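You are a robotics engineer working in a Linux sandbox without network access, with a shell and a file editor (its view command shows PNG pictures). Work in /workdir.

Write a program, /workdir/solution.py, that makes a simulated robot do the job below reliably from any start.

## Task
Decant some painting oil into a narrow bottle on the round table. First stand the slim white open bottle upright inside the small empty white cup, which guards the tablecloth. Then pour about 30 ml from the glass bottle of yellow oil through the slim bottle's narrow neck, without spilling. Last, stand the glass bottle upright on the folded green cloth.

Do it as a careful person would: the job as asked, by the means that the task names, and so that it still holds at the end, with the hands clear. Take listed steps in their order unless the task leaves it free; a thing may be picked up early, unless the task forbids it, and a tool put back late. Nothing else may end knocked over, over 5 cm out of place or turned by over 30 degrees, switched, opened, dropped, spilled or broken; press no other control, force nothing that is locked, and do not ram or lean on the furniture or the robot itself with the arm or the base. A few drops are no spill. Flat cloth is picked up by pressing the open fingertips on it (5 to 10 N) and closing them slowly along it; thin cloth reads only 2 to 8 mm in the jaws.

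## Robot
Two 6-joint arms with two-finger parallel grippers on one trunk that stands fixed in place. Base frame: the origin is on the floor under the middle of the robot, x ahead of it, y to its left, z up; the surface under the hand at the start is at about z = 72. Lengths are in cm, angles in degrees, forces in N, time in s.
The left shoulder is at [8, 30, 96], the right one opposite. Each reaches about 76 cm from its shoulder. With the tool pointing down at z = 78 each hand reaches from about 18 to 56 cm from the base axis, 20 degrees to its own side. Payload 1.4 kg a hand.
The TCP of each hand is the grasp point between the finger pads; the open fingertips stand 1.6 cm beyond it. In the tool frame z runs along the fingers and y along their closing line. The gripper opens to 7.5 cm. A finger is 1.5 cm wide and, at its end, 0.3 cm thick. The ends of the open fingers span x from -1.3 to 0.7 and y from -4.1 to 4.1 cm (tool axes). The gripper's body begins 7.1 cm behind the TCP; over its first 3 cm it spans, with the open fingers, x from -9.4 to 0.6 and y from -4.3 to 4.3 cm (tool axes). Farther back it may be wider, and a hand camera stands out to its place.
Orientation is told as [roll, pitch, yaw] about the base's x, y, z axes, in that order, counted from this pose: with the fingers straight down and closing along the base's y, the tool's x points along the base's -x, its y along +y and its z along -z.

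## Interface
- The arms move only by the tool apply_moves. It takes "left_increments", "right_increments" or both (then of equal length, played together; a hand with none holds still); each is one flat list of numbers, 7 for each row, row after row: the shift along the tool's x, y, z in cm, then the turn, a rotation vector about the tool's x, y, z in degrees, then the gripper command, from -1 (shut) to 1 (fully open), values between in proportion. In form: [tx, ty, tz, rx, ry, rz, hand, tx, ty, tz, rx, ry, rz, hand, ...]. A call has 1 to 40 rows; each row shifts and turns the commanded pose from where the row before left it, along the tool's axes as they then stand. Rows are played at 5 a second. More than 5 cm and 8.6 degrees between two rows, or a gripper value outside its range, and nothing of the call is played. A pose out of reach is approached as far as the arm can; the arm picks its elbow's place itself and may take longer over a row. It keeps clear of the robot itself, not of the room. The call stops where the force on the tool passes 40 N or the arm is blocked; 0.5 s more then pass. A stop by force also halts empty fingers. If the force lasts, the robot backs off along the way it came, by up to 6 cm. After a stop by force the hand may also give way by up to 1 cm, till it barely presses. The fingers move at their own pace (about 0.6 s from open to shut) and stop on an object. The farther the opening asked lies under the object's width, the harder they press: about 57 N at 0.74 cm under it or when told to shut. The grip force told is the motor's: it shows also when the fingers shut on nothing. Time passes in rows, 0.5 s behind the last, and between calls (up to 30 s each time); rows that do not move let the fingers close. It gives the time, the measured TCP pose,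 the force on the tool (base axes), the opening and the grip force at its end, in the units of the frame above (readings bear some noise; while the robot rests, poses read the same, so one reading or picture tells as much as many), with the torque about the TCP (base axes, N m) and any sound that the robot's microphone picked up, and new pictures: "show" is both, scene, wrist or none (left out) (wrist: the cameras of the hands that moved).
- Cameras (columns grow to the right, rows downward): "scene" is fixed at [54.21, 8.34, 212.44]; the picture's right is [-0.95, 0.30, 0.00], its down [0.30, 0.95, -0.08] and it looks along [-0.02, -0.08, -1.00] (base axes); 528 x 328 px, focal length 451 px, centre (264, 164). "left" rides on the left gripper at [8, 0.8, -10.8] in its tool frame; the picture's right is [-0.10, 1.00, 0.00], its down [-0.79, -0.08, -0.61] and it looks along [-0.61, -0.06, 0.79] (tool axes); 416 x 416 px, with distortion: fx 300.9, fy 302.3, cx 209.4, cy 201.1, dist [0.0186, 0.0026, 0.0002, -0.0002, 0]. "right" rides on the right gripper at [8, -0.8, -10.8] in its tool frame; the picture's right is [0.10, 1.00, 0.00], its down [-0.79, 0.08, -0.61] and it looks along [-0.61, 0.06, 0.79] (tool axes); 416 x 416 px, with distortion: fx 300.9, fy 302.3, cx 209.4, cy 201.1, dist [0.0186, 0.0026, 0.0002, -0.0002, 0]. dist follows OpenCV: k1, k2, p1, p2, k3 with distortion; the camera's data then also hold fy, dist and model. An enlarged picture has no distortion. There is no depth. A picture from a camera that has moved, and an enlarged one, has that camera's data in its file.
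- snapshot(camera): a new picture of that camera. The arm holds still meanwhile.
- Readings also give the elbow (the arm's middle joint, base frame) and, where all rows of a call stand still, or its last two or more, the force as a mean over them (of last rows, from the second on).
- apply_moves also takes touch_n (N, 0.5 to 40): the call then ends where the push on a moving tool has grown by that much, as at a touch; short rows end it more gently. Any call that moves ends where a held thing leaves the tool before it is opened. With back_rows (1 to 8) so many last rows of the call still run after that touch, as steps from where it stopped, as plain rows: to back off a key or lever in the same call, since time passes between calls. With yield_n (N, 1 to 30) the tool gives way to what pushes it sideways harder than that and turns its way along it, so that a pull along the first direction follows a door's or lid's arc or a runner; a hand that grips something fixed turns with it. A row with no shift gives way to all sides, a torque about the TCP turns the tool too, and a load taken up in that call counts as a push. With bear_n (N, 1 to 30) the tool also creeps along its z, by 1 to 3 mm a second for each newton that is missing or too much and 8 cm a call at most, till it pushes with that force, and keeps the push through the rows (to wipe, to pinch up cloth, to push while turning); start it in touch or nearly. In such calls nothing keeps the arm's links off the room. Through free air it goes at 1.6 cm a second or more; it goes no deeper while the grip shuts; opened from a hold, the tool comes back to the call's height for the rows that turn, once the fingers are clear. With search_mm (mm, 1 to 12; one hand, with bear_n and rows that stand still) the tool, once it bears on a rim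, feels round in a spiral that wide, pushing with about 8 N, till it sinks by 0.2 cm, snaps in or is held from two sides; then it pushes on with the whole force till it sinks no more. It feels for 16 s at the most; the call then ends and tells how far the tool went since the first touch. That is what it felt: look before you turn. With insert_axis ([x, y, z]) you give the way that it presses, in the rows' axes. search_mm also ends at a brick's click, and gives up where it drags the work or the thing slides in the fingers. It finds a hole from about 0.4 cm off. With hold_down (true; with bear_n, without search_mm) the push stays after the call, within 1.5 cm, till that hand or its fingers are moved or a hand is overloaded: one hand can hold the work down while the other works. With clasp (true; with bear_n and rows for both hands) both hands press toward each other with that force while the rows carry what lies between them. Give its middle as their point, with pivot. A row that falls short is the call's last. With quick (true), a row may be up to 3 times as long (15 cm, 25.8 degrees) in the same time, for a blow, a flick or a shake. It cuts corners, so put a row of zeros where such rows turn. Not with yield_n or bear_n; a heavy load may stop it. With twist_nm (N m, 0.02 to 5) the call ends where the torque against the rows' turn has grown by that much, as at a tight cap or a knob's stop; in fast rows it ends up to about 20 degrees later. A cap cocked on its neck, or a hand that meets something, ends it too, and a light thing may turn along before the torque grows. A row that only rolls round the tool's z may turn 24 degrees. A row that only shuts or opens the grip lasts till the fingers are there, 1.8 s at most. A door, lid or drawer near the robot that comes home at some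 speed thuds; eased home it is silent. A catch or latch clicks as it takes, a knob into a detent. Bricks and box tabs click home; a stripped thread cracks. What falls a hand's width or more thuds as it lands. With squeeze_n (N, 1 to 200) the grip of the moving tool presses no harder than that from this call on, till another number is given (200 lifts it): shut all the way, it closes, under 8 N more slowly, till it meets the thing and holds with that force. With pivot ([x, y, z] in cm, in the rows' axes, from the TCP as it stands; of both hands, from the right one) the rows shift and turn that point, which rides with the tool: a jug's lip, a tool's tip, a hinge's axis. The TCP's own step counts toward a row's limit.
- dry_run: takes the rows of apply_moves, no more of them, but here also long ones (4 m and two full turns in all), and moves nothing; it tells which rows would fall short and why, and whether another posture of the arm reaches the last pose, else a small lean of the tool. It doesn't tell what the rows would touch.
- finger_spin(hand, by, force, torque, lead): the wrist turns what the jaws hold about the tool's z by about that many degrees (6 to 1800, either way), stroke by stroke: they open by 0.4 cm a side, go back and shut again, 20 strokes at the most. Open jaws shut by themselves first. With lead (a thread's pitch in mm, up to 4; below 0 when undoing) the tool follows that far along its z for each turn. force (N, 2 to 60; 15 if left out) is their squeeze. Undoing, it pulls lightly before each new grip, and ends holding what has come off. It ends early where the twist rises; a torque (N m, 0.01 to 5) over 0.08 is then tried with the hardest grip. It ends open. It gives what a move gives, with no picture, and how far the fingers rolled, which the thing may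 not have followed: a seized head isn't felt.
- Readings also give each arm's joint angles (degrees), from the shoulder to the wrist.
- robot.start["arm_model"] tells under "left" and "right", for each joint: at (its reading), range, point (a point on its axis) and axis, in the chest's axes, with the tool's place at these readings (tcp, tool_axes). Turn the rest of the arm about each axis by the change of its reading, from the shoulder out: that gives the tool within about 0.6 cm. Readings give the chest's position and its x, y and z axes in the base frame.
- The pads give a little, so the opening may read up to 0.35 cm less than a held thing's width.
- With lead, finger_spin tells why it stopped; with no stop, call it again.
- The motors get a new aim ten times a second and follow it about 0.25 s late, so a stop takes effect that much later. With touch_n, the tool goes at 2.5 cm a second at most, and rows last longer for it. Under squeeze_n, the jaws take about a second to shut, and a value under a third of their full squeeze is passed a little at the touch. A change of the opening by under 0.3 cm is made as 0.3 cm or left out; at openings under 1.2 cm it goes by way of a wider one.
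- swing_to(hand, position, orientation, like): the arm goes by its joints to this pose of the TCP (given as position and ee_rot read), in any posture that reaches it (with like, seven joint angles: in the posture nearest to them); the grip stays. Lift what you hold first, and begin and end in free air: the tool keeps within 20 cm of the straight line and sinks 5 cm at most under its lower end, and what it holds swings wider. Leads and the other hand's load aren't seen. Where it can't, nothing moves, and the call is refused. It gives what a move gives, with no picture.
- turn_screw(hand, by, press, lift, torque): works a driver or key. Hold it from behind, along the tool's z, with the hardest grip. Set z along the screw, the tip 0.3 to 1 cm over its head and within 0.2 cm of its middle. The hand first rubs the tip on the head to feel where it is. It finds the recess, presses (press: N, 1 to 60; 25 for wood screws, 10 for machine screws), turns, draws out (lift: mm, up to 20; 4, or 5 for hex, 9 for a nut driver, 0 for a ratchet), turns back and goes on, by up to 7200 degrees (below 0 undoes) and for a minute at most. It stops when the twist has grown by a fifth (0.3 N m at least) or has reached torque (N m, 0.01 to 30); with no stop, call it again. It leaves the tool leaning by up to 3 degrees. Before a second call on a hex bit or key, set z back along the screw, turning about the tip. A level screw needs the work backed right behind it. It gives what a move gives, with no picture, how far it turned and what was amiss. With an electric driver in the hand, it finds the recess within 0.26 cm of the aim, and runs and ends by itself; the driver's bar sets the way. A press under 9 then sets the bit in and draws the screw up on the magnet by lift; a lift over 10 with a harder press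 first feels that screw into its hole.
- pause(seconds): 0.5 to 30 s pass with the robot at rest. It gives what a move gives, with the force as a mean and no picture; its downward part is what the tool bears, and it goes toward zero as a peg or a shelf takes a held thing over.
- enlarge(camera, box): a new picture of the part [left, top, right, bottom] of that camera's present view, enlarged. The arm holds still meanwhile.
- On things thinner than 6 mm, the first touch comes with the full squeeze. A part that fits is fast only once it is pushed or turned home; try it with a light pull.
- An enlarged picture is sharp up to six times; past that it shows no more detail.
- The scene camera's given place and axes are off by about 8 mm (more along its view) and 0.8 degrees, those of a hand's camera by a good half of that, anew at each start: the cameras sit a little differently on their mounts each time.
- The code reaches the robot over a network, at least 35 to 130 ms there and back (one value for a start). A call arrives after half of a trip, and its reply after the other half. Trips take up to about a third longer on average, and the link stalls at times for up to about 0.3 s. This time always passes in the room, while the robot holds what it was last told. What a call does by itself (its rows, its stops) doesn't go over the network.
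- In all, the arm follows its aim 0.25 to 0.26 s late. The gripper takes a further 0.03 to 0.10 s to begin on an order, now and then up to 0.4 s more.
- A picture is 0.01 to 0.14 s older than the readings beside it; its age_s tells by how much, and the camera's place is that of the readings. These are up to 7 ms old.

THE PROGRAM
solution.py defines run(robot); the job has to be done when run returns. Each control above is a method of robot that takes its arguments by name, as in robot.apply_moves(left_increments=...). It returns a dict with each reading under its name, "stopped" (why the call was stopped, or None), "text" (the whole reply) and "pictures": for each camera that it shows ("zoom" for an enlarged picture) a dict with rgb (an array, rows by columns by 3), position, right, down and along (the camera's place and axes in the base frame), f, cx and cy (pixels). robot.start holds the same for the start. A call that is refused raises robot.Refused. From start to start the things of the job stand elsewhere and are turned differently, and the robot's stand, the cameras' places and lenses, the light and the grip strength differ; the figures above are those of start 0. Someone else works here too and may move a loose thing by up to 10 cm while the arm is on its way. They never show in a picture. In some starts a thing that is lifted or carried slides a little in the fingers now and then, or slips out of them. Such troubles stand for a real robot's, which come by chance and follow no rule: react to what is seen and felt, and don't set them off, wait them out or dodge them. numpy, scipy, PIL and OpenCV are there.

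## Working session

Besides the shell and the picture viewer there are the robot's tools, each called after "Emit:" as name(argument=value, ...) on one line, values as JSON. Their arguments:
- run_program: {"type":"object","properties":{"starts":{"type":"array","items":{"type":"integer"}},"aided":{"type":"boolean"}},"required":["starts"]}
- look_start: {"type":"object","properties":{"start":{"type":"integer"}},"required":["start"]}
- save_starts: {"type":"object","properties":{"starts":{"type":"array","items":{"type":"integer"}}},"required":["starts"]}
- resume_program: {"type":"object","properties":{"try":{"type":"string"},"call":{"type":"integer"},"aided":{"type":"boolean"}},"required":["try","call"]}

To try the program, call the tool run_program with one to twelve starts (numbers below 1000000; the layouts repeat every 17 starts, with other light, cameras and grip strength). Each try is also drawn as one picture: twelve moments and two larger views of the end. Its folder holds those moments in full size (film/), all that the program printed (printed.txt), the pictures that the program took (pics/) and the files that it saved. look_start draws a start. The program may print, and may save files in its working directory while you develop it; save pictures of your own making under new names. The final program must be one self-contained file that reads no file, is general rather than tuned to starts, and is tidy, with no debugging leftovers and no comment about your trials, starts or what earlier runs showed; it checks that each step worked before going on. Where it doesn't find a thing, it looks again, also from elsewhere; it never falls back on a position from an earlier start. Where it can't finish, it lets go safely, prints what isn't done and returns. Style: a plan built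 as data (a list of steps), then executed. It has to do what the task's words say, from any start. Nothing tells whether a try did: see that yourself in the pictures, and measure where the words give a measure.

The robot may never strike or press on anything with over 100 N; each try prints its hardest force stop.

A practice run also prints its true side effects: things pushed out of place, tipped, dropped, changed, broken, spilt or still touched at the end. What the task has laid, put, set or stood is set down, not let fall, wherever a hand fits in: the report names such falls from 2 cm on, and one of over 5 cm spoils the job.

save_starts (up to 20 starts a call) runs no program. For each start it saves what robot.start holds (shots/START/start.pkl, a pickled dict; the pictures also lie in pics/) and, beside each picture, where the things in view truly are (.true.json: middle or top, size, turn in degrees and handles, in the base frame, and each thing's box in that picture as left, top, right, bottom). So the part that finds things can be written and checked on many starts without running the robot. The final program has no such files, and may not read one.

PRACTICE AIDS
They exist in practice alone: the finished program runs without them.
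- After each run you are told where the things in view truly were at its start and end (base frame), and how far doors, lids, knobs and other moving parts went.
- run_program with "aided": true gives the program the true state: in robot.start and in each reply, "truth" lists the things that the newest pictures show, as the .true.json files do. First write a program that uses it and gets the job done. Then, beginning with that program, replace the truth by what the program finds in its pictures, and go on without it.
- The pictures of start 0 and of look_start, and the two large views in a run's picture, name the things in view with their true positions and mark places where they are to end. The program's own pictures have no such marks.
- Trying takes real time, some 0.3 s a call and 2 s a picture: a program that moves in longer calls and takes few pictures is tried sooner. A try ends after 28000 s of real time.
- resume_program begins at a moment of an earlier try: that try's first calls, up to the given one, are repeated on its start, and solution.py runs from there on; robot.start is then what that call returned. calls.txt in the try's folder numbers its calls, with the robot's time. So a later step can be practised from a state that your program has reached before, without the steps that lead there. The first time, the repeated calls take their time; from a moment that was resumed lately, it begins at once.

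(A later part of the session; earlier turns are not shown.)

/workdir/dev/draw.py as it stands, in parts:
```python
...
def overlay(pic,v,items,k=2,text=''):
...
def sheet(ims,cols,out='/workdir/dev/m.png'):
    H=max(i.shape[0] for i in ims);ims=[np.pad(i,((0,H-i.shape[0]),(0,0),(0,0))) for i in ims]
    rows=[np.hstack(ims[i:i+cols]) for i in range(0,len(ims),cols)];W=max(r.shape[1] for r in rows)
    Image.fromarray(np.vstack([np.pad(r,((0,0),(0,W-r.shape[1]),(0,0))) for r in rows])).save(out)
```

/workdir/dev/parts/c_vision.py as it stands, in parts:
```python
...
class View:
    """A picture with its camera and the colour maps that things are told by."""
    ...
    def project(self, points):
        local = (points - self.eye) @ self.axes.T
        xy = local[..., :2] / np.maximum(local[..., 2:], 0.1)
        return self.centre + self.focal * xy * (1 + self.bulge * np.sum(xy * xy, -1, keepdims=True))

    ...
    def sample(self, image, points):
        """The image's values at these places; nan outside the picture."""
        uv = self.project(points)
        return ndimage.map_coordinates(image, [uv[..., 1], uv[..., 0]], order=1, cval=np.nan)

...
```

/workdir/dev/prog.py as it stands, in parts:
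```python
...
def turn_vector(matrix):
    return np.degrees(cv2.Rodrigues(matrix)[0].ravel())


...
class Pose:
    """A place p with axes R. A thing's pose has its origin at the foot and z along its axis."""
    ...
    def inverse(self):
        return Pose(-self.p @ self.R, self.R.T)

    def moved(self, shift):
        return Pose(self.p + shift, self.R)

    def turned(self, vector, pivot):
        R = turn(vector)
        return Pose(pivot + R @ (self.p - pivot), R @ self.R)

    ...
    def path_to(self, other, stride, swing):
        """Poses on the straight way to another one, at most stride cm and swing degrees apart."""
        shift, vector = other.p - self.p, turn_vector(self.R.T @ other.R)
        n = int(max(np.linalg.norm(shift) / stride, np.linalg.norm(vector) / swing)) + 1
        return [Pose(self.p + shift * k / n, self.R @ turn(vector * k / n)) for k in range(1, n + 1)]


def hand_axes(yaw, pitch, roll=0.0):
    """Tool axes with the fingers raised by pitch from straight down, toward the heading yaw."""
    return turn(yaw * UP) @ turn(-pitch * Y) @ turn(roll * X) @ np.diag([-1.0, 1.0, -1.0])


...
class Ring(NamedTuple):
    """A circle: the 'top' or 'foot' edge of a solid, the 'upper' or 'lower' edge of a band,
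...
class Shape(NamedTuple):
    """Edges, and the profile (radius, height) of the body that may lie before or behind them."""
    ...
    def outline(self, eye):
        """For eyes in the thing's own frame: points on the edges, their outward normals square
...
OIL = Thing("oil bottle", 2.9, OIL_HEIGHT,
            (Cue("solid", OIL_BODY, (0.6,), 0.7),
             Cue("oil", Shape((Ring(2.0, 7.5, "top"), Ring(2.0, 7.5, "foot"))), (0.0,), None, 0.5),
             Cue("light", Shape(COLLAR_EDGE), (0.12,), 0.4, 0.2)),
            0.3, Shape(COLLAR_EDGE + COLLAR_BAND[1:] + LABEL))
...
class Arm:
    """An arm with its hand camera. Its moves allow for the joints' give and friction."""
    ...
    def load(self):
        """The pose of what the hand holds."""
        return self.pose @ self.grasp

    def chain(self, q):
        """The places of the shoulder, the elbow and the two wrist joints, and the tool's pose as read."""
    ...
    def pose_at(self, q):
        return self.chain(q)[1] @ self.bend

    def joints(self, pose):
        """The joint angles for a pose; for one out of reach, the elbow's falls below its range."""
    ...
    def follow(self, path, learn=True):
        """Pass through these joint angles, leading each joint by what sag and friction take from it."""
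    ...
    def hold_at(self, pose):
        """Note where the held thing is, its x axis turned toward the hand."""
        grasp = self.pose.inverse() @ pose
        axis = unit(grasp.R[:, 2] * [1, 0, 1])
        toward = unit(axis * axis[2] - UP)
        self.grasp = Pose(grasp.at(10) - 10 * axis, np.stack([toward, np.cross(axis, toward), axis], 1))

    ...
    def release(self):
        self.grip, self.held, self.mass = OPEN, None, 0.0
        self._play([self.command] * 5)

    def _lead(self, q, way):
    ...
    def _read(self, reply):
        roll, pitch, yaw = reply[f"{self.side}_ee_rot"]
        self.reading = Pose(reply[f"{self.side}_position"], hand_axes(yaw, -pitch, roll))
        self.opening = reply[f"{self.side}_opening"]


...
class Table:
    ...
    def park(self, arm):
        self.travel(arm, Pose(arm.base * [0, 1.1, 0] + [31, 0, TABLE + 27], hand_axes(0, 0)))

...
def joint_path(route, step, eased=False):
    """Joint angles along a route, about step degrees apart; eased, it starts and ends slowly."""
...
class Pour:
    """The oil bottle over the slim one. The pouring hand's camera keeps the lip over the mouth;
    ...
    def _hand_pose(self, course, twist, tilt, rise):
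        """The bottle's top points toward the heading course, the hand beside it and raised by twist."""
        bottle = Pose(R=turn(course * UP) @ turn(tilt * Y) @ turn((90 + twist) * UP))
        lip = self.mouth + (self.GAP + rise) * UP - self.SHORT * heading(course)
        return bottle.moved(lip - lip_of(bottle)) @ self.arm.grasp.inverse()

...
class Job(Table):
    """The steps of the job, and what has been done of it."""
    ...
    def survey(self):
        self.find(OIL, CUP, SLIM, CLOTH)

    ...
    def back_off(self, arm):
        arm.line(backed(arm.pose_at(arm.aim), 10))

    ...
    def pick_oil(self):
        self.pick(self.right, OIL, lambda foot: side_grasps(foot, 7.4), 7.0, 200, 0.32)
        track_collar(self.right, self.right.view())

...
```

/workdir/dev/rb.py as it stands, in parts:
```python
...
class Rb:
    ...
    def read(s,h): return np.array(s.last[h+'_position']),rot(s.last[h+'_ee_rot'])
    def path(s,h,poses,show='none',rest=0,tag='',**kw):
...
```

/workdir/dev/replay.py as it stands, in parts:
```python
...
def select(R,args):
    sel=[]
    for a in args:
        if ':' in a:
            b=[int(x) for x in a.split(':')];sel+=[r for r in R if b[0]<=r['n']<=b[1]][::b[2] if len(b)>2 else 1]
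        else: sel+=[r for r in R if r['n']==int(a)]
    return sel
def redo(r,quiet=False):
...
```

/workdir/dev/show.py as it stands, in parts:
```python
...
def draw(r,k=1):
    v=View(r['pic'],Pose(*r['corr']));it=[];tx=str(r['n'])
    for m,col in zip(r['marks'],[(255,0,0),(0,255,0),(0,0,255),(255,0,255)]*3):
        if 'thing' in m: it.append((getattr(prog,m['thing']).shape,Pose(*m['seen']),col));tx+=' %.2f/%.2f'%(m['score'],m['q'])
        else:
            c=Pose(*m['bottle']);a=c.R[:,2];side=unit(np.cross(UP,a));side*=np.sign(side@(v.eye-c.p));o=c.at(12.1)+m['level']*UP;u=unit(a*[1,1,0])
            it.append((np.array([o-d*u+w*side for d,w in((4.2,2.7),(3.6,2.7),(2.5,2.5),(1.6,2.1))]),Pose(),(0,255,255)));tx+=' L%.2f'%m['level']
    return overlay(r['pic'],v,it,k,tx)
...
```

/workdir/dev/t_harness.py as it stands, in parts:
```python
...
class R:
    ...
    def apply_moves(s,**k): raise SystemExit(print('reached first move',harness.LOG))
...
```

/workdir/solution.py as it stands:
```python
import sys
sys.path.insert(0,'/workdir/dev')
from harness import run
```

```bash
cd /workdir/runs; cut -c1-150 008_start15/printed.txt | head -60; sed -n 1,200p 008_start15/solution.py | head -60; ls 009* 011* 012* -d; cut -c1-140 009*/printed.txt | head -30
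```

```text
1  r t 1.9 err [-0.14  0.15 -0.11] q [ 9. 24. 76. 80.  0. -1.] dq [ 0.3  0.   0.3 -0.  -0.  -0. ] op 7.51
2  r t 7.2 err [ 0.37 -0.06  0.04] q [ 8. 59. 59. 65. 48. 85.] dq [-0.1  0.4 -1.  -0.1 -0.3 -0.1] op 7.51
3  r t 8.6 err [ 0.   -0.08 -0.08] q [10. 65. 65. 51. 48. 89.] dq [-0.  -0.2  0.5 -0.5 -0.3 -0.1] op 7.51
4  r t 10.6 err [-0.17 -0.07 -0.14] q [ 18.  66.  68.  38.  47. 101.] dq [-0.1  0.1  0.3 -0.   0.3 -0.2] op 7.51
5 grip r t 12.8 err [ 0.19 -0.16  0.76] F [-5.2, -2.0, 2.0] q [ 18.  66.  69.  38.  48. 101.] dq [-0.3 -0.7 -0.1  0.6  0.7 -0.4] op 5.74 
   TRUE lins [49.6, 0.5, 79.2] 159.0 0 [72.0, 86.3]
[ 0.75 -0.01 -0.67] [ 0.34  0.35 -0.12]
6 lift r t 14.8 err [-0.18  0.07 -0.34] q [ 18.  58.  67.  47.  47. 101.] dq [ 0.1  0.5  0.  -0.   0.5 -0.1] op 5.74
   TRUE lins [49.6, 0.6, 85.6] 160.0 1 [78.4, 92.8]
[ 10.  62.  58.  -8.  -5. 108.] [0, -0.3, -0.3, -0.3, 0, 0]
0 dt 0.7 gap 4.03 ang 6.3 mv 0.16 [ 0.1 -1.2 -0.8 -4.2  0.   0.5] [-3.4, -0.6, -2.6] 
1 dt 0.8 gap 4.90 ang 7.2 mv 0.11 [ 0.1 -1.6 -1.3 -4.2  0.1  0.5] [6.8, 0.9, -3.3] 
2 dt 0.8 gap 5.50 ang 7.7 mv 0.15 [ 0.1 -1.8 -1.8 -4.   0.1  0.5] [-2.4, -0.5, -3.3] 
3 dt 0.8 gap 5.89 ang 8.2 mv 0.36 [ 0.1 -2.  -1.8 -4.3 -0.1  0.5] [-5.0, -0.7, -4.2] 
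4 dt 0.8 gap 6.33 ang 8.6 mv 0.33 [ 0.1 -2.3 -1.8 -4.3  0.1  0.7] [9.8, 1.2, -5.7] 
5 dt 1.3 gap 9.68 ang 14.0 mv 2.62 [ 0.2 -3.2 -2.7 -7.9  0.   1.1] [0.8, -0.3, -1.7] stopped in row 1 (right hand): the arm was blocked; the comm
[ 10.  62.  58.  -8.  -5. 108.] [0, -0.6, -0.6, -0.6, 0, 0]
0 dt 0.8 gap 1.99 ang 2.4 mv 0.18 [-0.  -1.  -0.3 -1.1  0.1  0.3] [-4.4, -1.6, -2.7] 
1 dt 1.3 gap 5.99 ang 8.7 mv 2.50 [-0.  -2.3 -1.1 -5.3  0.2  0.6] [0.9, 0.9, -0.8] stopped in row 1 (right hand): the arm was blocked; the comm
[ 10.  62.  58.  -8.  -5. 108.] [0, -0.1, -0.1, -0.1, 0, 0]
0 dt 0.8 gap 3.00 ang 2.8 mv 0.17 [ 0.2 -0.8 -2.7  0.7  0.1  0.2] [14.8, 3.4, -4.2] 
1 dt 0.8 gap 3.29 ang 3.2 mv 0.13 [ 0.1 -1.  -2.7  0.5  0.3  0.2] [4.9, 1.5, -4.8] 
2 dt 0.8 gap 3.44 ang 3.2 mv 0.10 [ 0.2 -1.  -2.9  0.7 -0.   0.3] [5.1, 0.7, -4.0] 
3 dt 0.7 gap 3.57 ang 3.5 mv 0.13 [ 0.2 -1.  -2.9  0.4 -0.1  0.2] [-8.1, -1.3, -4.3] 
4 dt 1.3 gap 6.54 ang 8.6 mv 2.72 [ 0.1 -1.8 -3.3 -3.5  0.1  0.6] [0.1, -0.4, -0.6] stopped in row 1 (right hand): the arm was blocked; the comm
[ 10.  62.  58.  -8.  -5. 108.] [0, -0.6, 0, -0.6, 0, -0.5]
0 dt 0.8 gap 7.95 ang 10.4 mv 0.10 [ 0.2 -2.  -4.4 -3.9  0.   0.9] [-4.9, -1.5, -1.5] 
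1 dt 0.8 gap 9.14 ang 11.4 mv 0.26 [ 0.1 -2.6 -5.2 -3.6  0.1  0.6] [11.6, 1.8, -5.2] 
2 dt 0.8 gap 9.87 ang 12.0 mv 0.23 [ 0.1 -3.2 -5.2 -3.6  0.2  0.7] [6.7, 1.2, -2.8] 
rest dt 2.0 gap 9.78 ang 11.9 mv 0.09 [ 0.1 -3.1 -5.2 -3.5  0.2  0.8] [5.3, 0.8, -5.1] 
[ 10.  72.  36.   2.  -5. 108.] [0, -0.3, -0.3, -0.3, 0, 0]
0 dt 0.8 gap 8.30 ang 10.5 mv 0.07 [ 0.1  0.3 -9.4 -1.2  0.4  1.2] [10.1, 1.4, -3.0] 
1 dt 0.9 gap 8.85 ang 11.1 mv 0.28 [ 0.   0.1 -9.6 -1.5  0.1  1.3] [1.1, -0.9, -1.6] 
2 dt 0.7 gap 9.46 ang 11.9 mv 0.15 [ 0.1 -0.2 -9.8 -1.7  0.1  1.3] [-5.6, -0.9, -3.4] 
3 dt 0.8 gap 9.47 ang 11.5 mv 0.77 [ 0.1 -0.4 -9.7 -1.2  0.1  1.3] [8.9, 1.3, -2.5] 
4 dt 1.3 gap 12.66 ang 16.9 mv 2.44 [  0.1  -1.3 -10.1  -5.3   0.1   1.7] [2.0, 0.2, -1.4] stopped in row 1 (right hand): the arm was blocked; the com
[ 10.  72.  36.   2.  -5. 108.] [0, -0.6, -0.6, -0.6, 0, 0]
0 dt 0.8 gap 2.01 ang 2.4 mv 0.13 [ 0.2  1.6 -5.2  1.3  0.1  0.2] [-12.8, -1.9, -4.0] 
1 dt 0.8 gap 3.06 ang 3.3 mv 0.48 [ 0.2  0.9 -5.4  1.2  0.1  0.2] [-5.9, -0.5, -4.0] 
2 dt 0.8 gap 4.04 ang 4.1 mv 0.56 [ 0.1  0.3 -5.8  1.4  0.2  0.1] [16.0, 2.1, -4.3] 
3 dt 1.2 gap 7.77 ang 10.3 mv 2.21 [ 0.1 -0.4 -6.9 -2.9  0.2  0.6] [1.5, -0.1, -1.5] stopped in row 1 (right hand): the arm was blocked; the comm
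[ 10.  72.  36.   2.  -5. 108.] [0, -0.1, -0.1, -0.1, 0, 0]
0 dt 0.8 gap 2.98 ang 2.9 mv 0.23 [ 0.  -0.9 -2.2  0.3  0.5  0.1] [10.9, 1.6, -5.1] 
1 dt 0.8 gap 3.18 ang 3.0 mv 0.13 [ 0.  -0.9 -2.6  0.5  0.1  0.1] [12.7, 1.8, -3.9] 
2 dt 1.3 gap 6.28 ang 8.3 mv 2.85 [ 0.1 -1.5 -3.5 -3.3  0.2  0.4] [2.7, 0.5, -0.8] stopped in row 1 (right hand): the arm was blocked; the comm
[ 10.  72.  36.   2.  -5. 108.] [0, -0.6, 0, -0.6, 0, -0.5]
0 dt 0.8 gap 2.55 ang 2.6 mv 0.06 [ 0.2 -0.2 -2.9  0.5 -0.1 -0.2] [-4.7, -1.2, -3.8] 
1 dt 0.7 gap 3.13 ang 2.9 mv 0.41 [ 0.2 -0.8 -2.7  0.5 -0.  -0.2] [13.3, 2.4, -3.4] 
2 dt 1.0 gap 3.69 ang 3.5 mv 0.42 [ 0.2 -1.1 -2.9  0.5 -0.2  0. ] [20.1, 3.4, -4.8] 
rest dt 2.0 gap 3.63 ang 3.5 mv 0.08 [ 0.2 -0.9 -3.2  0.5 -0.2  0. ] [11.6, 2.0, -3.8] 
import sys;sys.path.insert(0,'/workdir/dev')
from e6 import run
009_start15
011_start0
011_start1
011_start17
011_start18
011_start2
011_start3
011_start4
011_start5
011_start6
011_start7
011_start8
011_start9
012_start7
1  r t 1.9 err [-0.17  0.09 -0.12] q [ 9. 24. 76. 80.  0. -1.] dq [ 0.1 -0.1  0.5 -0.1  0.1  0.1] op 7.51
2  r t 7.2 err [ 0.4  -0.04  0.05] q [ 8. 59. 59. 65. 48. 85.] dq [-0.1  0.2 -0.6 -0.6 -0.2  0.1] op 7.51
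3  r t 8.7 err [-0.01 -0.09 -0.03] q [10. 65. 65. 51. 48. 89.] dq [-0.1 -0.3  0.5 -0.5 -0.3 -0.2] op 7.51
4  r t 10.7 err [-0.2  -0.05 -0.08] q [ 18.  66.  68.  38.  47. 101.] dq [-0.  -0.1  0.5 -0.2  0.3 -0.2] op 7.51
5 grip r t 12.7 err [ 0.19 -0.09  0.82] F [-3.4, -0.7, 1.8] q [ 18.  66.  68.  38.  48. 100.] dq [-0.3 -0.6 -0.5  1.   0.7 -0.6] op 5.74 
   TRUE lins [49.6, 0.5, 79.2] 160.0 1 [72.0, 86.4]
[ 0.75 -0.01 -0.67] [ 0.25  0.34 -0.13]
6 lift r t 14.7 err [-0.07 -0.11 -0.35] q [ 18.  58.  67.  47.  47. 101.] dq [-0.1  0.3  0.2 -0.1  0.2 -0.1] op 5.74
   TRUE lins [49.7, 0.4, 85.6] 159.0 1 [78.4, 92.8]
a dt 1.0 gap 7.46 ang 9.3 mv 3.63 [ 0.1 -3.5 -1.1 -4.6 -0.   0.8] 
b relax dt 1.6 gap 3.70 ang 5.5 mv 4.87 [ 0.  -1.6  0.1 -3.9  0.3  0.6] 
b2 relax dt 1.8 gap 5.92 ang 7.8 mv 3.00 [ 0.1 -1.1 -3.8 -2.8  0.2  0.8] 
c slow dt 4.8 gap 6.18 ang 8.3 mv 5.72 [-0.1 -2.4 -1.3 -4.5  0.2  0.7] 
d medium dt 2.8 gap 5.03 ang 6.7 mv 9.85 [-0.  -2.4 -0.1 -4.1  0.3  0.7] 
[ 10.  72.  36.   2.  -5. 108.] [ 0 -1  0 -1  0  0]
0 dt 0.9 gap 6.56 ang 8.6 mv 0.46 [-0.1 -2.2 -2.3 -4.   0.2  0.7] 
1 dt 1.2 gap 9.49 ang 13.7 mv 2.53 [-0.2 -3.  -2.7 -7.9  0.3  1.1] stopped in row 1 (right hand): the arm w
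[ 10.  72.  36.   2.  -5. 108.] [ 0 -1 -1  0  0  0]
0 dt 0.8 gap 11.27 ang 15.8 mv 2.02 [-0.1 -2.4 -5.9 -7.3  0.4  1.4] 
1 dt 0.8 gap 11.66 ang 16.0 mv 0.17 [-0.  -2.7 -5.9 -7.2  0.4  1.2] 
2 dt 0.8 gap 12.19 ang 16.5 mv 0.04 [-0.  -2.8 -6.4 -7.1  0.3  1.3] 
3 dt 0.8 gap 12.03 ang 16.3 mv 0.70 [-0.  -3.  -6.1 -7.   0.6  1.2] 
4 dt 0.8 gap 11.54 ang 15.6 mv 1.04 [-0.1 -3.2 -5.1 -7.1  0.7  1.2] 
5 dt 0.8 gap 12.09 ang 16.3 mv 0.07 [-0.  -3.3 -5.5 -7.3  0.7  1.3] 
6 dt 0.7 gap 11.89 ang 16.1 mv 0.74 [-0.  -3.5 -4.9 -7.5  0.7  1.2] 
[ 10.  25. 105. -22.  -5. 108.] [ 0. -1. -1. -1.  0.  0.]
0 dt 0.8 gap 9.09 ang 16.7 mv 0.53 [ -0.4  -4.3   0.9 -13.1   0.8   1.2] 
1 dt 0.8 gap 9.35 ang 17.0 mv 0.32 [ -0.2  -4.5   1.  -13.2   0.4   1.2] 
2 dt 0.8 gap 9.53 ang 17.2 mv 0.44 [ -0.2  -4.8   1.1 -13.3   0.7   1.2] 
3 dt 0.7 gap 9.68 ang 17.4 mv 0.48 [ -0.3  -5.    1.3 -13.5   0.7   1.4] 
```

```bash
cd /workdir/dev; cat > e7.py <<'E'
"""Which gap counts as blocked?"""
from prog import *
np.set_printoptions(suppress=True,linewidth=220,precision=1)
def run(robot):
    J=Job(robot);J.survey();J.park(J.left);J.pick_oil();a=J.right
    q0=np.array([5,45,75,-25,-5,108.]);a.follow(joint_path([a.aim,a.aim+[0,-15,0,0,0,0]],2,True))
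    print('tilt at q0',(a.pose_at(q0)@a.grasp).tilt,a.pose_at(q0).p)
    for t in np.arange(108,60,-2):
        q0[5]=t
        if (a.pose_at(q0)@a.grasp).tilt<60: break
    print(q0,(a.pose_at(q0)@a.grasp).tilt)
    def play(cmds,**k):
        rows=[]
        for c in cmds:
            for p in a.command.path_to(c,4.8,8.3):
                st,a.command=a.command.inverse()@p,p;rows+=[*st.p,*turn_vector(st.R),-1]
        before=a.reading;r=robot.apply_moves(right_increments=[float(x) for x in rows],show='none',**k);a._read(r)
        ref=before if r['stopped'] else a.reading
        dq=a.joints(ref@a.bend)-a.joints(a.command@a.bend)
        print('  gap %.2f ang %.1f'%(np.linalg.norm(a.command.p-ref.p),np.linalg.norm(turn_vector(ref.R.T@a.command.R))),dq,'mv %.2f'%np.linalg.norm(a.reading.p-before.p),'STOP '+r['stopped'][:22] if r['stopped'] else '')
        if r['stopped']: a.command=before
        return r['stopped']
    def home():
        a.trim*=0
        try: a.follow(joint_path([a.joints(a.pose),q0],2,True),learn=False)
        except Trouble as e: print('home',e)
    def ramp_(name,d,zeros=0,n=6,**k):
        home();print(name,d,zeros,k)
        for i in range(n):
            c=a.chain(a.joints(a.command@a.bend)+d)[1]
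            if play([c]*(1+zeros),**k): break
    ramp_('j4 up, j2 j3 down',np.array([0,0.15,0.08,-0.3,0,0]))
    ramp_('j2 j3 up, j4 down',np.array([0,-0.4,-0.25,0.1,0,0]))
    ramp_('all up zeros',np.array([0,-0.3,-0.2,-0.3,0,0]),zeros=2)
    ramp_('all up',np.array([0,-0.3,-0.2,-0.3,0,0]))
    ramp_('all up quick',np.array([0,-0.3,-0.2,-0.3,0,0]),quick=True)
    ramp_('all up touch',np.array([0,-0.3,-0.2,-0.3,0,0]),touch_n=40)
E
cat > ../solution.py <<'E'
import sys
sys.path.insert(0,'/workdir/dev')
from e7 import run
E
python - <<'E'
import pickle,sys
sys.path.insert(0,'/workdir/dev')
from prog import *
np.set_printoptions(suppress=True,precision=1)
class R: start=pickle.load(open('/workdir/shots/1/start.pkl','rb'))
a=Arm(R,'right');g=Pose([45,0,79.4],hand_axes(270,42-90));a.reading=g;a.held=OIL;a.mass=.32;a.hold_at(Pose([45,0,72]))
for course,tw,m in((155,20,[55.7,17.5,90.5]),(160,10,[61.2,7,89.8])):
    P=Pour.__new__(Pour);P.arm=a;P.mouth=np.array(m);q=a.joints(P._hand_pose(course,tw,79,0));c=a._lead(q,np.zeros(6));print(q,a.joints(c)-q,np.linalg.norm(c.p-a.pose_at(q).p))
for q in([5,45,75,-25,-5,108],[5,45,75,-25,-5,80],[5,45,75,-15,20,108],[5,45,75,-25,-5,-108]): print(a.pose_at(np.array(q,float)).p,(a.pose_at(np.array(q,float))@a.grasp).tilt)
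E
```

```text
[ 37.8  60.9  60.9  -9.  -12.8  90.2] [ 0.  -1.6 -1.1 -4.2 -0.1  0.5] 4.669024770059866
[ 24.5  62.5  68.1 -25.7   4.6  90.4] [ 0.  -1.6 -1.  -4.3  0.2  0.5] 4.584326660414713
[ 74.7 -21.3 106.9] 73.65034355213139
[ 74.6 -21.1 104.7] 94.35967565189868
[ 71.  -14.7 103.3] 63.440727473588275
[ 74.7 -29.6 106.9] 73.00813625273538
```

```bash
cd /workdir/dev; python - <<'E'
s=open('e7.py').read()
a=s.index("    q0=np.array");b=s.index("    def play")
s=s[:a]+"""    q0=np.array([5,45,75,-18,15,114.]);a.follow(joint_path([a.aim,a.aim+[0,-15,0,0,0,0]],2,True))
    print(q0,(a.pose_at(q0)@a.grasp).tilt);assert (a.pose_at(q0)@a.grasp).tilt<68
"""+s[b:]
open('e7.py','w').write(s)
E
```

```text
(no output)
```

Emit:
run_program(starts=[1], aided=true)

```text
start 1: the program crashed; ended at 35 s after 13 calls; force stops 0; side effects: oil bottle is still touched; picture: runs/017_start1/film.png
truly, at the start (base frame, cm): empty varnish bottle middle [61.9, 24.3, 79.5], turned 75.0 degrees; mixing cup top [56.1, 16.1, 72.4], turned 48.0 degrees; linseed oil bottle middle [40.6, -0.8, 79.1], turned -131.0 degrees; folded cleaning cloth middle [53.7, -14.2, 73.0], turned -89.0 degrees; water tub middle [50.3, -41.3, 78.2], turned -153.0 degrees; mixing cup middle [56.1, 16.1, 75.5], turned 48.0 degrees; paint tube middle [65.2, -30.9, 72.7], turned 130.0 degrees; paint tube middle [66.8, -32.6, 72.7], turned 130.0 degrees; tube cap middle [68.8, -27.8, 73.1], turned 130.0 degrees; white bottle cap middle [33.9, 1.4, 73.1], turned -135.0 degrees; paint tube middle [68.4, -34.3, 72.7], turned 130.0 degrees; narrow white paintbrush middle [72.8, 28.8, 79.2], turned -157.0 degrees; tube cap middle [70.4, -29.6, 73.1], turned 130.0 degrees; paint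 tube middle [69.7, -36.3, 72.7], turned 130.0 degrees; tube cap middle [72.0, -31.3, 73.1], turned 130.0 degrees; red brush pot middle [73.8, 30.3, 77.0], turned -135.0 degrees
truly, at the end (base frame, cm): empty varnish bottle middle [61.9, 24.3, 79.5], turned 75.0 degrees; mixing cup top [56.1, 16.1, 72.4], turned 48.0 degrees; linseed oil bottle middle [40.9, -0.7, 79.2], turned -129.0 degrees; folded cleaning cloth middle [53.7, -14.2, 73.0], turned -89.0 degrees; white bottle cap middle [33.9, 1.4, 73.1], turned -135.0 degrees; mixing cup middle [56.1, 16.1, 75.5], turned 48.0 degrees; orange bottle cap middle [65.8, 4.9, 73.2], turned -135.0 degrees; paint tube middle [65.2, -30.9, 72.7], turned 130.0 degrees; water tub middle [50.3, -41.3, 78.2], turned -153.0 degrees; paint tube middle [75.9, -21.2, 72.7], turned 131.0 degrees; paint tube middle [66.8, -32.6, 72.7], turned 130.0 degrees; narrow white paintbrush middle [72.8, 28.8, 79.2], turned -157.0 degrees; dark putty eraser middle [79.6, 14.8, 72.9]
Traceback (most recent call last):
  File "/workdir/dev/e7.py", line 5, in run
    J=Job(robot);J.survey();J.park(J.left);J.pick_oil();a=J.right
                                           ~~~~~~~~~~^^
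  File "/workdir/dev/prog.py", line 1041, in pick_oil
    self.pick(self.right, OIL, lambda foot: side_grasps(foot, 7.4), 7.0, 200, 0.32)
    ~~~~~~~~~^^^^^^^^^^^^^^^^^^^^^^^^^^^^^^^^^^^^^^^^^^^^^^^^^^^^^^^^^^^^^^^^^^^^^^
  File "/workdir/dev/prog.py", line 984, in pick
    arm.line(arm.pose_at(arm.aim).moved(lift * UP), stride=0.8)
    ~~~~~~~~^^^^^^^^^^^^^^^^^^^^^^^^^^^^^^^^^^^^^^^^^^^^^^^^^^^
  File "/workdir/dev/prog.py", line 530, in line
    self.follow(path, learn)
    ~~~~~~~~~~~^^^^^^^^^^^^^
  File "/workdir/dev/prog.py", line 540, in follow
    self._play(commands + [commands[-1], self._lead(self.aim, 0 * way)])
    ~~~~~~~~~~^^^^^^^^^^^^^^^^^^^^^^^^^^^^^^^^^^^^^^^^^^^^^^^^^^^^^^^^^^
  File "/workdir/dev/prog.py", line 599, in _play
    raise Trouble(reply["stopped"] or f"the {self.side} hand did not get there")
prog.Trouble: stopped in row 8 (right hand): the held thing left the tool; the commanded pose is now the measured one
```

```bash
cd /workdir/runs/017_start1; cat calls.txt | tail -5; ls film; cat printed.txt | tail -3 | cut -c1-300
```

```text
9 28.4 s apply_moves
10 28.5 s snapshot
11 30.1 s apply_moves
12 32.2 s apply_moves
13 34.6 s apply_moves
00_0s.png
01_0s.png
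02_0s.png
03_0s.png
04_10s.png
05_10s.png
06_24s.png
07_24s.png
08_30s.png
09_30s.png
10_35s.png
11_35s.png
  File "/workdir/dev/prog.py", line 599, in _play
    raise Trouble(reply["stopped"] or f"the {self.side} hand did not get there")
prog.Trouble: stopped in row 8 (right hand): the held thing left the tool; the commanded pose is now the measured one
```

View /workdir/runs/017_start1/film.png

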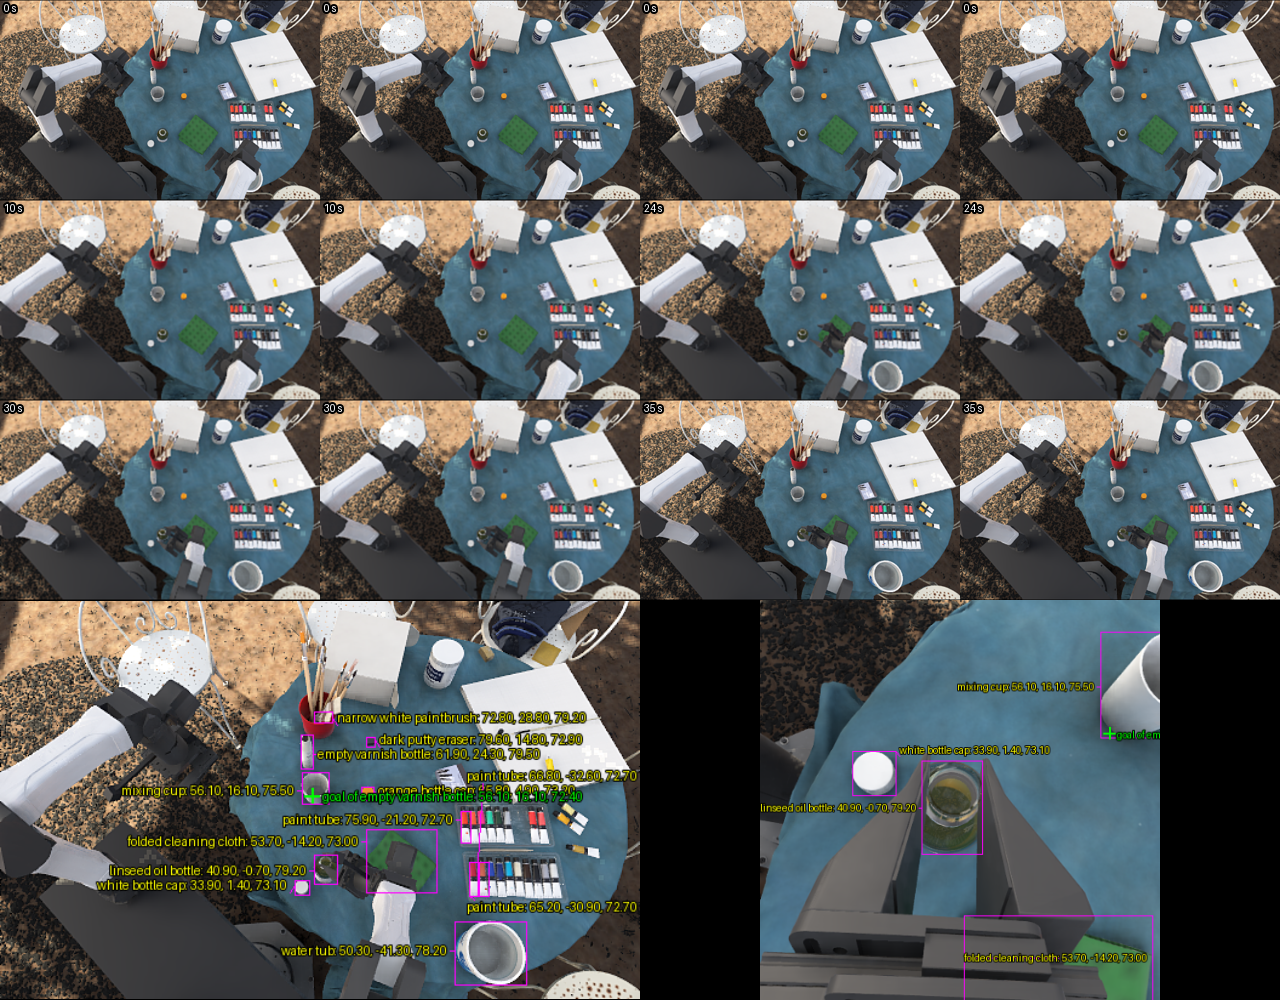

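```bash
cd /workdir/dev; python - <<'E'
s=open('e7.py').read()
s=s.replace("J.park(J.left);J.pick_oil();a=J.right\n","""J.park(J.left);a=J.right
    for _ in range(3):
        try: J.pick_oil();break
        except Trouble as e:
            print(e,a.opening);p=a.load.p*[1,1,0]+72*UP;a.release();J.places[OIL]=p;J.back_off(a)
    def ftgap(r):
        q=a.joints(a.pose);w=np.array([*r['right_ft_force'],*r['right_ft_torque']]);Jm=[]
        for d in np.eye(6)/2:
            A,B=a.chain(q+d)[1],a.chain(q-d)[1];Jm.append([*np.degrees((A.p-B.p)/100),*turn_vector(A.R@B.R.T)])
        return np.degrees(np.array(Jm)@w/a.STIFFNESS)
""")
s=s.replace("dq,'mv","dq,ftgap(r),'mv").replace("if r['stopped']: a.command=before","if r['stopped']: a.command=before;print('   now',a.joints(a.pose)-a.joints(before@a.bend))")
open('e7.py','w').write(s)
E
```

```text
(no output)
```

Emit:
run_program(starts=[1], aided=true)

```text
start 1: the program ran to its end; ended at 74 s after 43 calls; force stops 0; side effects: oil bottle tipped; oil bottle is still touched; oil bottle does not stay where it was left; picture: runs/018_start1/film.png
truly, at the start (base frame, cm): empty varnish bottle middle [61.9, 24.3, 79.5], turned 75.0 degrees; mixing cup top [56.1, 16.1, 72.4], turned 48.0 degrees; linseed oil bottle middle [40.6, -0.8, 79.1], turned -131.0 degrees; folded cleaning cloth middle [53.7, -14.2, 73.0], turned -89.0 degrees; water tub middle [50.3, -41.3, 78.2], turned -153.0 degrees; mixing cup middle [56.1, 16.1, 75.5], turned 48.0 degrees; paint tube middle [65.2, -30.9, 72.7], turned 130.0 degrees; paint tube middle [66.8, -32.6, 72.7], turned 130.0 degrees; tube cap middle [68.8, -27.8, 73.1], turned 130.0 degrees; white bottle cap middle [33.9, 1.4, 73.1], turned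 -135.0 degrees; paint tube middle [68.4, -34.3, 72.7], turned 130.0 degrees; narrow white paintbrush middle [72.8, 28.8, 79.2], turned -157.0 degrees; tube cap middle [70.4, -29.6, 73.1], turned 130.0 degrees; paint tube middle [69.7, -36.3, 72.7], turned 130.0 degrees; tube cap middle [72.0, -31.3, 73.1], turned 130.0 degrees; red brush pot middle [73.8, 30.3, 77.0], turned -135.0 degrees
truly, at the end (base frame, cm): empty varnish bottle middle [61.9, 24.3, 79.5], turned 75.0 degrees; mixing cup top [56.1, 16.1, 72.4], turned 48.0 degrees; linseed oil bottle middle [73.4, -16.7, 100.0], turned -164.0 degrees; folded cleaning cloth middle [53.7, -14.2, 73.0], turned -89.0 degrees; tube cap middle [79.4, -18.1, 73.1], turned 131.0 degrees; paint tube middle [75.9, -21.2, 72.7], turned 131.0 degrees; tube cap middle [80.8, -20.0, 73.1], turned 131.0 degrees; paint tube middle [77.2, -23.1, 72.7], turned 131.0 degrees; charcoal box middle [84.7, -11.8, 73.0], turned -123.0 degrees; charcoal box tray middle [84.7, -11.8, 72.6], slid to 0.0 (shut 0.0, open 8.2); clear tube tray middle [83.0, -29.0, 72.5], turned -139.0 degrees; paint tube middle [71.5, -37.9, 72.7], turned 130.0 degrees; orange bottle cap middle [65.8, 4.9, 73.2], turned -135.0 degrees; clear tube tray middle [72.3, -38.7, 72.5], turned -140.0 degrees; paint tube middle [72.9, -39.7, 72.7], turned 130.0 degrees; tube cap middle [91.6, -32.4, 73.1], turned 131.0 degrees
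truly, parts that move: charcoal box tray slides from 0 (shut) to 82 (open) mm: 0 at the start, 0 to 0 on the way, 0 at the end
1.2  4.4  1.6 -0.7] mv 0.05 
  gap 4.41 ang 7.2 [-0.   1.4  1.1  4.8 -0.4 -0.4] [ 0.2  1.3  1.2  4.8  0.6 -0.1] mv 0.03 
  gap 4.28 ang 7.3 [-0.   1.2  1.1  5.1 -0.4 -0.4] [ 0.   1.5  1.4  5.2  0.5 -0.6] mv 0.02 
  gap 4.18 ang 7.4 [-0.   1.1  1.   5.4 -0.4 -0.4] [ 0.2  1.1  1.1  4.3  0.9 -0.5] mv 0.02 
  gap 4.00 ang 7.4 [-0.1  0.9  0.9  5.6 -0.4 -0.4] [-0.3  1.4  0.6  3.1 -2.4  0.3] mv 0.07 
  gap 3.81 ang 7.1 [-0.   0.8  1.   5.4 -0.4 -0.4] [ 0.4  0.8  1.4  4.8  2.8 -0.4] mv 0.08 
j2 j3 up, j4 down [ 0.  -0.4 -0.2  0.1  0.   0. ] 0 {}
  gap 5.21 ang 7.8 [-0.1  2.   1.5  4.5 -0.3 -0.3] [ 0.3  2.4  2.   7.4  0.7 -1.1] mv 0.21 
  gap 5.72 ang 8.2 [-0.1  2.4  1.5  4.3 -0.3 -0.4] [ 0.5  1.6  2.2  7.4  3.4 -1.6] mv 0.12 
  gap 5.68 ang 8.0 [-0.   2.7  1.1  4.3 -0.5 -0.4] [-0.2  2.6  1.5  6.4 -2.  -0.7] mv 0.67 
  gap 6.26 ang 8.7 [-0.1  3.   1.2  4.5 -0.3 -0.4] [ 0.6  2.7  2.7  9.4  2.5 -2. ] mv 0.09 
  gap 6.19 ang 8.5 [-0.1  3.   1.3  4.3 -0.3 -0.4] [-0.2  3.   2.5  9.3  0.1 -1.5] mv 0.69 
  gap 6.34 ang 8.6 [-0.1  3.1  1.4  4.2 -0.4 -0.4] [ 0.4  3.   2.6  9.4  1.2 -1.7] mv 0.49 
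all up zeros [ 0.  -0.3 -0.2 -0.3  0.   0. ] 2 {}
  gap 4.88 ang 7.6 [ 0.   1.8  1.   4.8 -0.4 -0.4] [ 0.2  1.7  1.2  4.8 -0.  -0.4] mv 0.05 
  gap 5.43 ang 8.2 [-0.   2.1  1.3  4.9 -0.3 -0.4] [ 0.3  2.   1.8  6.8  0.9 -1.1] mv 0.09 
  gap 6.05 ang 9.0 [-0.   2.4  1.5  5.2 -0.3 -0.4] [ 0.   0.7  0.5  1.8 -0.5  0.3] mv 2.26 STOP stopped in row 3 (righ
   now [-0.   0.6  0.1  3.7 -0.1 -0.1]
all up [ 0.  -0.3 -0.2 -0.3  0.   0. ] 0 {}
  gap 4.74 ang 7.2 [-0.1  1.7  1.4  4.2 -0.4 -0.5] [ 0.2  1.9  1.7  6.4  0.9 -1.1] mv 0.07 
  gap 5.09 ang 7.6 [-0.1  2.   1.3  4.4 -0.4 -0.5] [ 0.3  2.4  2.1  7.7  1.2 -1.3] mv 0.27 
  gap 5.72 ang 8.4 [-0.1  2.3  1.5  4.7 -0.4 -0.5] [-0.1  0.5  0.2  1.  -0.2  0.3] mv 2.45 STOP stopped in row 1 (righ
   now [ 0.   0.6  0.4  3.6 -0.2 -0.1]
all up quick [ 0.  -0.3 -0.2 -0.3  0.   0. ] 0 {'quick': True}
  gap 4.99 ang 7.3 [-0.1  2.   1.4  4.1 -0.4 -0.4] [-0.3  1.6  1.1  4.6 -1.1 -0.3] mv 0.09 
  gap 5.61 ang 8.1 [-0.1  2.3  1.6  4.4 -0.4 -0.4] [ 0.1  0.4  0.1  0.7 -0.1  0.2] mv 2.51 STOP stopped in row 1 (righ
   now [ 0.1  0.6  0.3  4.1 -0.2 -0.1]
all up touch [ 0.  -0.3 -0.2 -0.3  0.   0. ] 0 {'touch_n': 40}
  gap 5.05 ang 7.9 [ 0.1  1.8  1.2  4.9 -0.5 -0.5] [-0.1  2.3  1.9  7.2  0.3 -0.7] mv 0.05 
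  gap 5.68 ang 8.7 [ 0.1  2.1  1.4  5.2 -0.5 -0.5] [ 0.2  0.5  0.3  1.  -0.   0.2] mv 2.34 STOP stopped in row 1 (righ
   now [-0.1  0.7  0.3  3.4 -0.1 -0.2]
```

```bash
cd /workdir/dev
cat > gz.py <<'E'
"""gz.py cols RUN=n,n ...: collar close-ups from gauge pictures, with and without the outline"""
import sys
from replay import *
ims=[]
for a in sys.argv[2:]:
    run,ns=a.lstrip('r').split('=');R=load(run.replace('/','_start'))
    for r in select(R,ns.split(',')):
        if not any(m.get('thing')=='COLLAR' for m in r['marks']): continue
        if a[0]=='r': redo(r)
        v=View(r['pic'],Pose(*r['corr']));B=Pose(*r['marks'][0]['seen']);c=v.project(B.at(12.1));k=2.5
        im=draw(r,k);c=(415-c)*k;x,y=np.clip(c-200,0,416*k-400).astype(int);im=np.ascontiguousarray(im[y:y+400,x:x+400]);cv2.putText(im,'%s %d q%.2f'%(run,r['n'],r['marks'][0]['q']),(3,16),0,.55,(255,255,0),2);ims.append(im)
sheet(ims,int(sys.argv[1]))
E
grep GAUGE ../runs/016_start1/trace.txt | cut -c1-110; python gz.py 4 014=50,65,105 016/1=55,58,61,64,80 016/2=50,53,56
```

```text
55 t132 GAUGE tilt 51.7 level -2.50 head -2.97 V0skew 179.0 off [ 0.4  -1.18 -2.29] full/skew None None 
58 t136 GAUGE tilt 57.1 level -2.41 head -2.65 V0skew 169.0 off [ 0.45 -1.2  -2.33] full/skew 178.98 0.00 pour
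61 t139 GAUGE tilt 62.1 level -3.78 head -3.89 V0skew 88.0 off [ 0.47 -1.19 -2.21] full/skew 178.67 -2.00 pour
64 t142 GAUGE tilt 66.5 level -1.45 head -1.36 V0skew 177.4 off [ 0.65 -1.1  -2.71] full/skew 173.72 -1.75 pou
67 t144 GAUGE tilt 72.1 level -0.88 head -0.47 V0skew 180.9 off [ 0.84 -1.   -2.69] full/skew 169.03 0.00 pour
70 t146 GAUGE tilt 75.0 level -0.62 head -0.10 V0skew 180.0 off [ 0.74 -1.02 -2.73] full/skew 178.32 -0.25 pou
74 t149 GAUGE tilt 76.8 level -0.44 head 0.19 V0skew 180.7 off [ 0.74 -1.05 -2.7 ] full/skew 177.33 0.50 poure
77 t151 GAUGE tilt 79.0 level -0.17 head 0.55 V0skew 184.5 off [ 0.81 -1.01 -2.87] full/skew 177.33 0.50 poure
80 t152 GAUGE tilt 79.1 level -0.20 head 0.53 V0skew 181.8 off [ 0.81 -0.99 -2.77] full/skew 177.33 0.50 poure
```

View /workdir/dev/m.png

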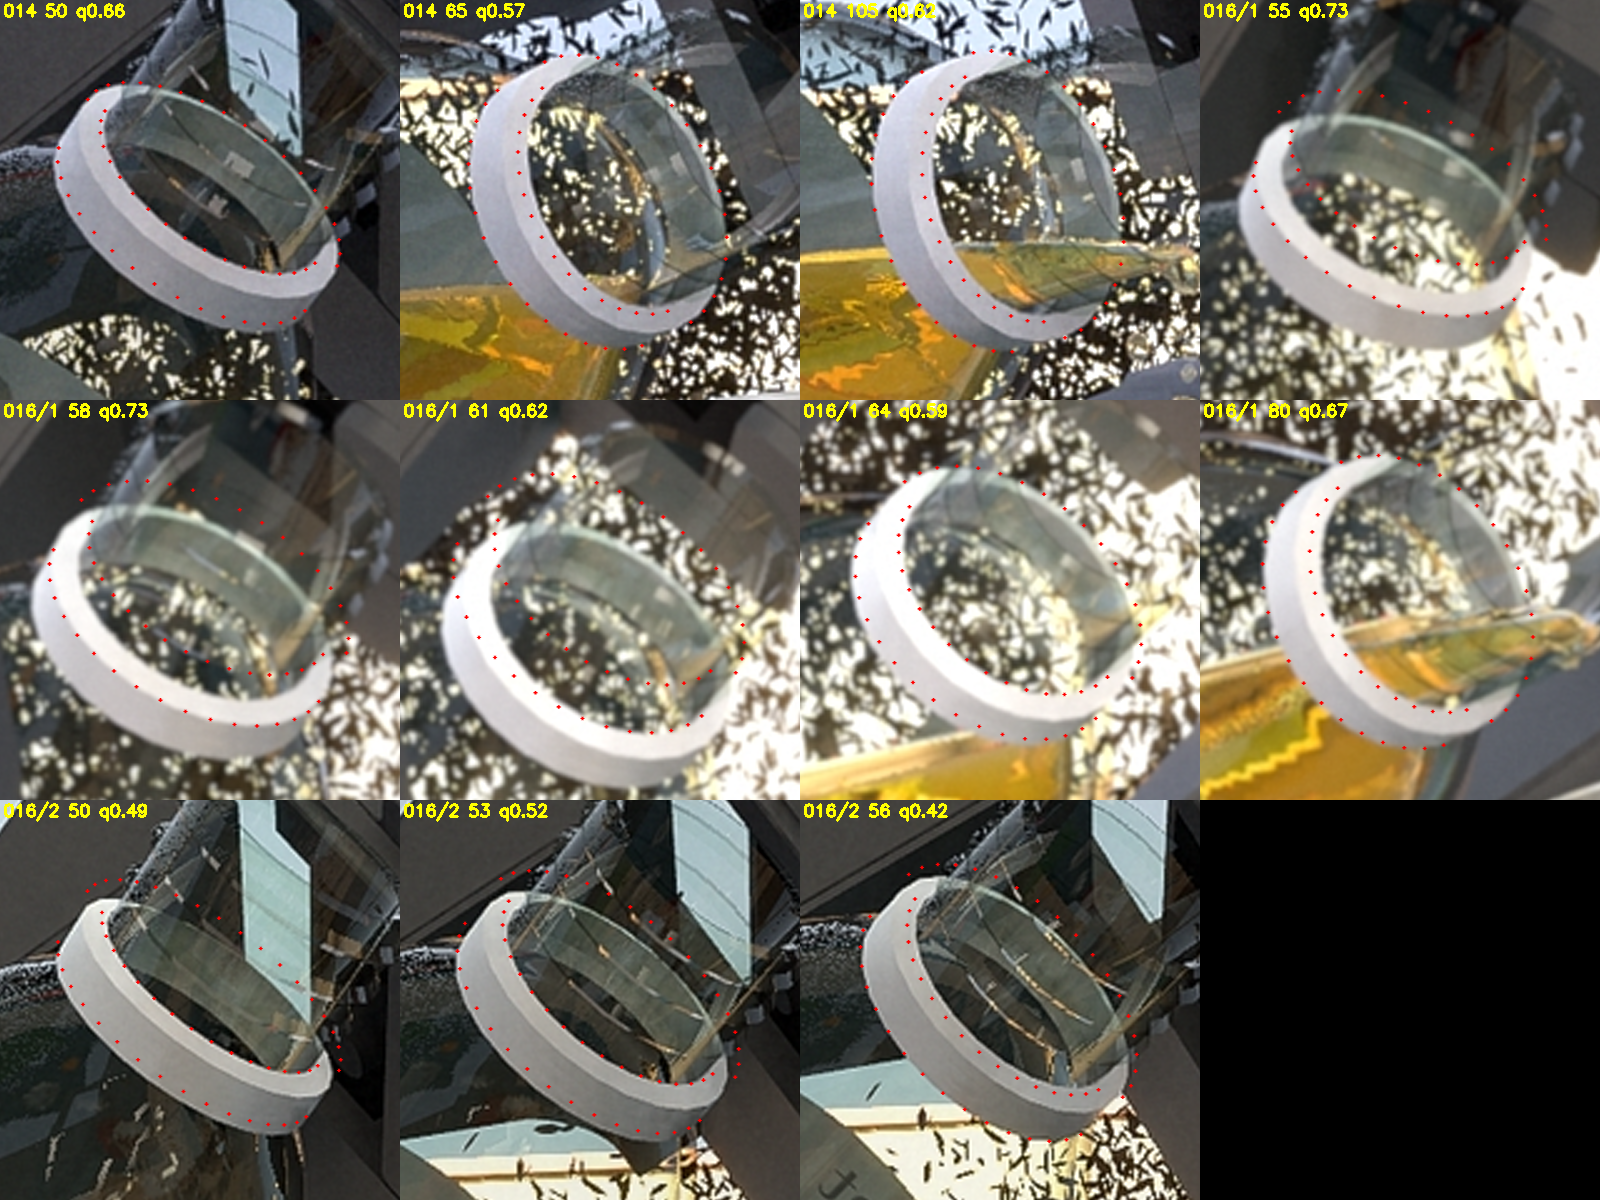

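```bash
cd /workdir/dev; cat > t_band.py <<'E'
from replay import *
from scipy.optimize import minimize
def pics(run,ns):
    return [r for r in select(load(run.replace('/','_start')),ns.split(',')) if r['pic']['f']>500 and r['marks']]
ims=[]
for run,ns in(('016/2','50,53,56'),('014','50,53,65,105'),('016/1','64')):
  for r in pics(run,ns):
    v=View(r['pic'],Pose(*r['corr']));B0=Pose(*r['marks'][0]['seen']);c=B0.at(12.1)
    L=cv2.morphologyEx(v.maps['light'],cv2.MORPH_OPEN,cv2.getStructuringElement(cv2.MORPH_ELLIPSE,(7,7)))
    def build(x):
        B=B0.turned(x[3]*10*B0.R[:,0]+x[4]*10*B0.R[:,1],c).moved(x[0]*v.axes[0]+x[1]*v.axes[1]+x[2]*5*v.axes[2])
        return B,(Ring(1.48,12.35-x[5],'foot'),Ring(1.48,12.35,'upper'),Ring(x[6],12.35+x[7],'upper'))
    def cost(x,d):
        B,E=build(x);t=0
        for e,w,cap in zip(E,(1,-1,1),(.2,.03,.2)):
            P,N,l=(a[0] for a in Shape((e,)).outline((B.inverse()@v.eye)[None]));P,N=B@P,N@B.R.T
            t+=np.sum(l*np.tanh(w*(v.sample(L,P-d*N)-v.sample(L,P+d*N))/cap))*(1 if w>0 else .5)
        return -t+(x[2]**2)*3
    best=None
    for k in range(6):
        x=np.array([0,0,0,0,0,.55,1.25,0.03])+np.random.randn(8)*[.08,.08,0,.2,.2,.03,.02,.02]
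        for d in(.08,.03): x=minimize(cost,x,args=(d,),method='Nelder-Mead',options=dict(initial_simplex=np.vstack([x,x+np.eye(8)*d]),maxfev=500)).x
        if best is None or cost(x,.03)<best[0]: best=(cost(x,.03),x)
    x=best[1];print(run,r['n'],'%.1f'%best[0],x*[1,1,5,10,10,1,1,1],flush=True);B,E=build(x);k=2.5
    im=overlay(r['pic'],v,[(Shape(E),B,(255,0,0))],k);u=(415-v.project(c))*k;a,b=np.clip(u-200,0,416*k-400).astype(int);ims.append(np.ascontiguousarray(im[b:b+400,a:a+400]))
sheet(ims,4)
E
timeout 550 python t_band.py
```

```text
016/2 50 -7.0 [-0.   -0.1  -0.1   1.01 -1.94  0.5   1.26  0.11]
016/2 53 -7.2 [ 0.08  0.02  0.39  0.87 -2.14  0.51  1.22  0.08]
016/2 56 -5.3 [ 0.09  0.22  0.82  2.19 -4.26  0.56  1.28  0.11]
014 50 -7.4 [ 0.01 -0.05 -0.11  2.6  -2.5   0.51  1.25  0.13]
014 53 -7.0 [-0.16 -0.02 -0.74  4.41 -7.9   0.54  1.24  0.08]
014 65 -6.9 [-0.15  0.05 -0.39  3.63 -5.22  0.55  1.23  0.07]
014 105 -6.8 [-0.12  0.02 -0.3   3.15 -3.72  0.54  1.24  0.11]
016/1 64 -6.7 [-0.14  0.01 -0.5   0.73 -8.27  0.55  1.22  0.08]
```

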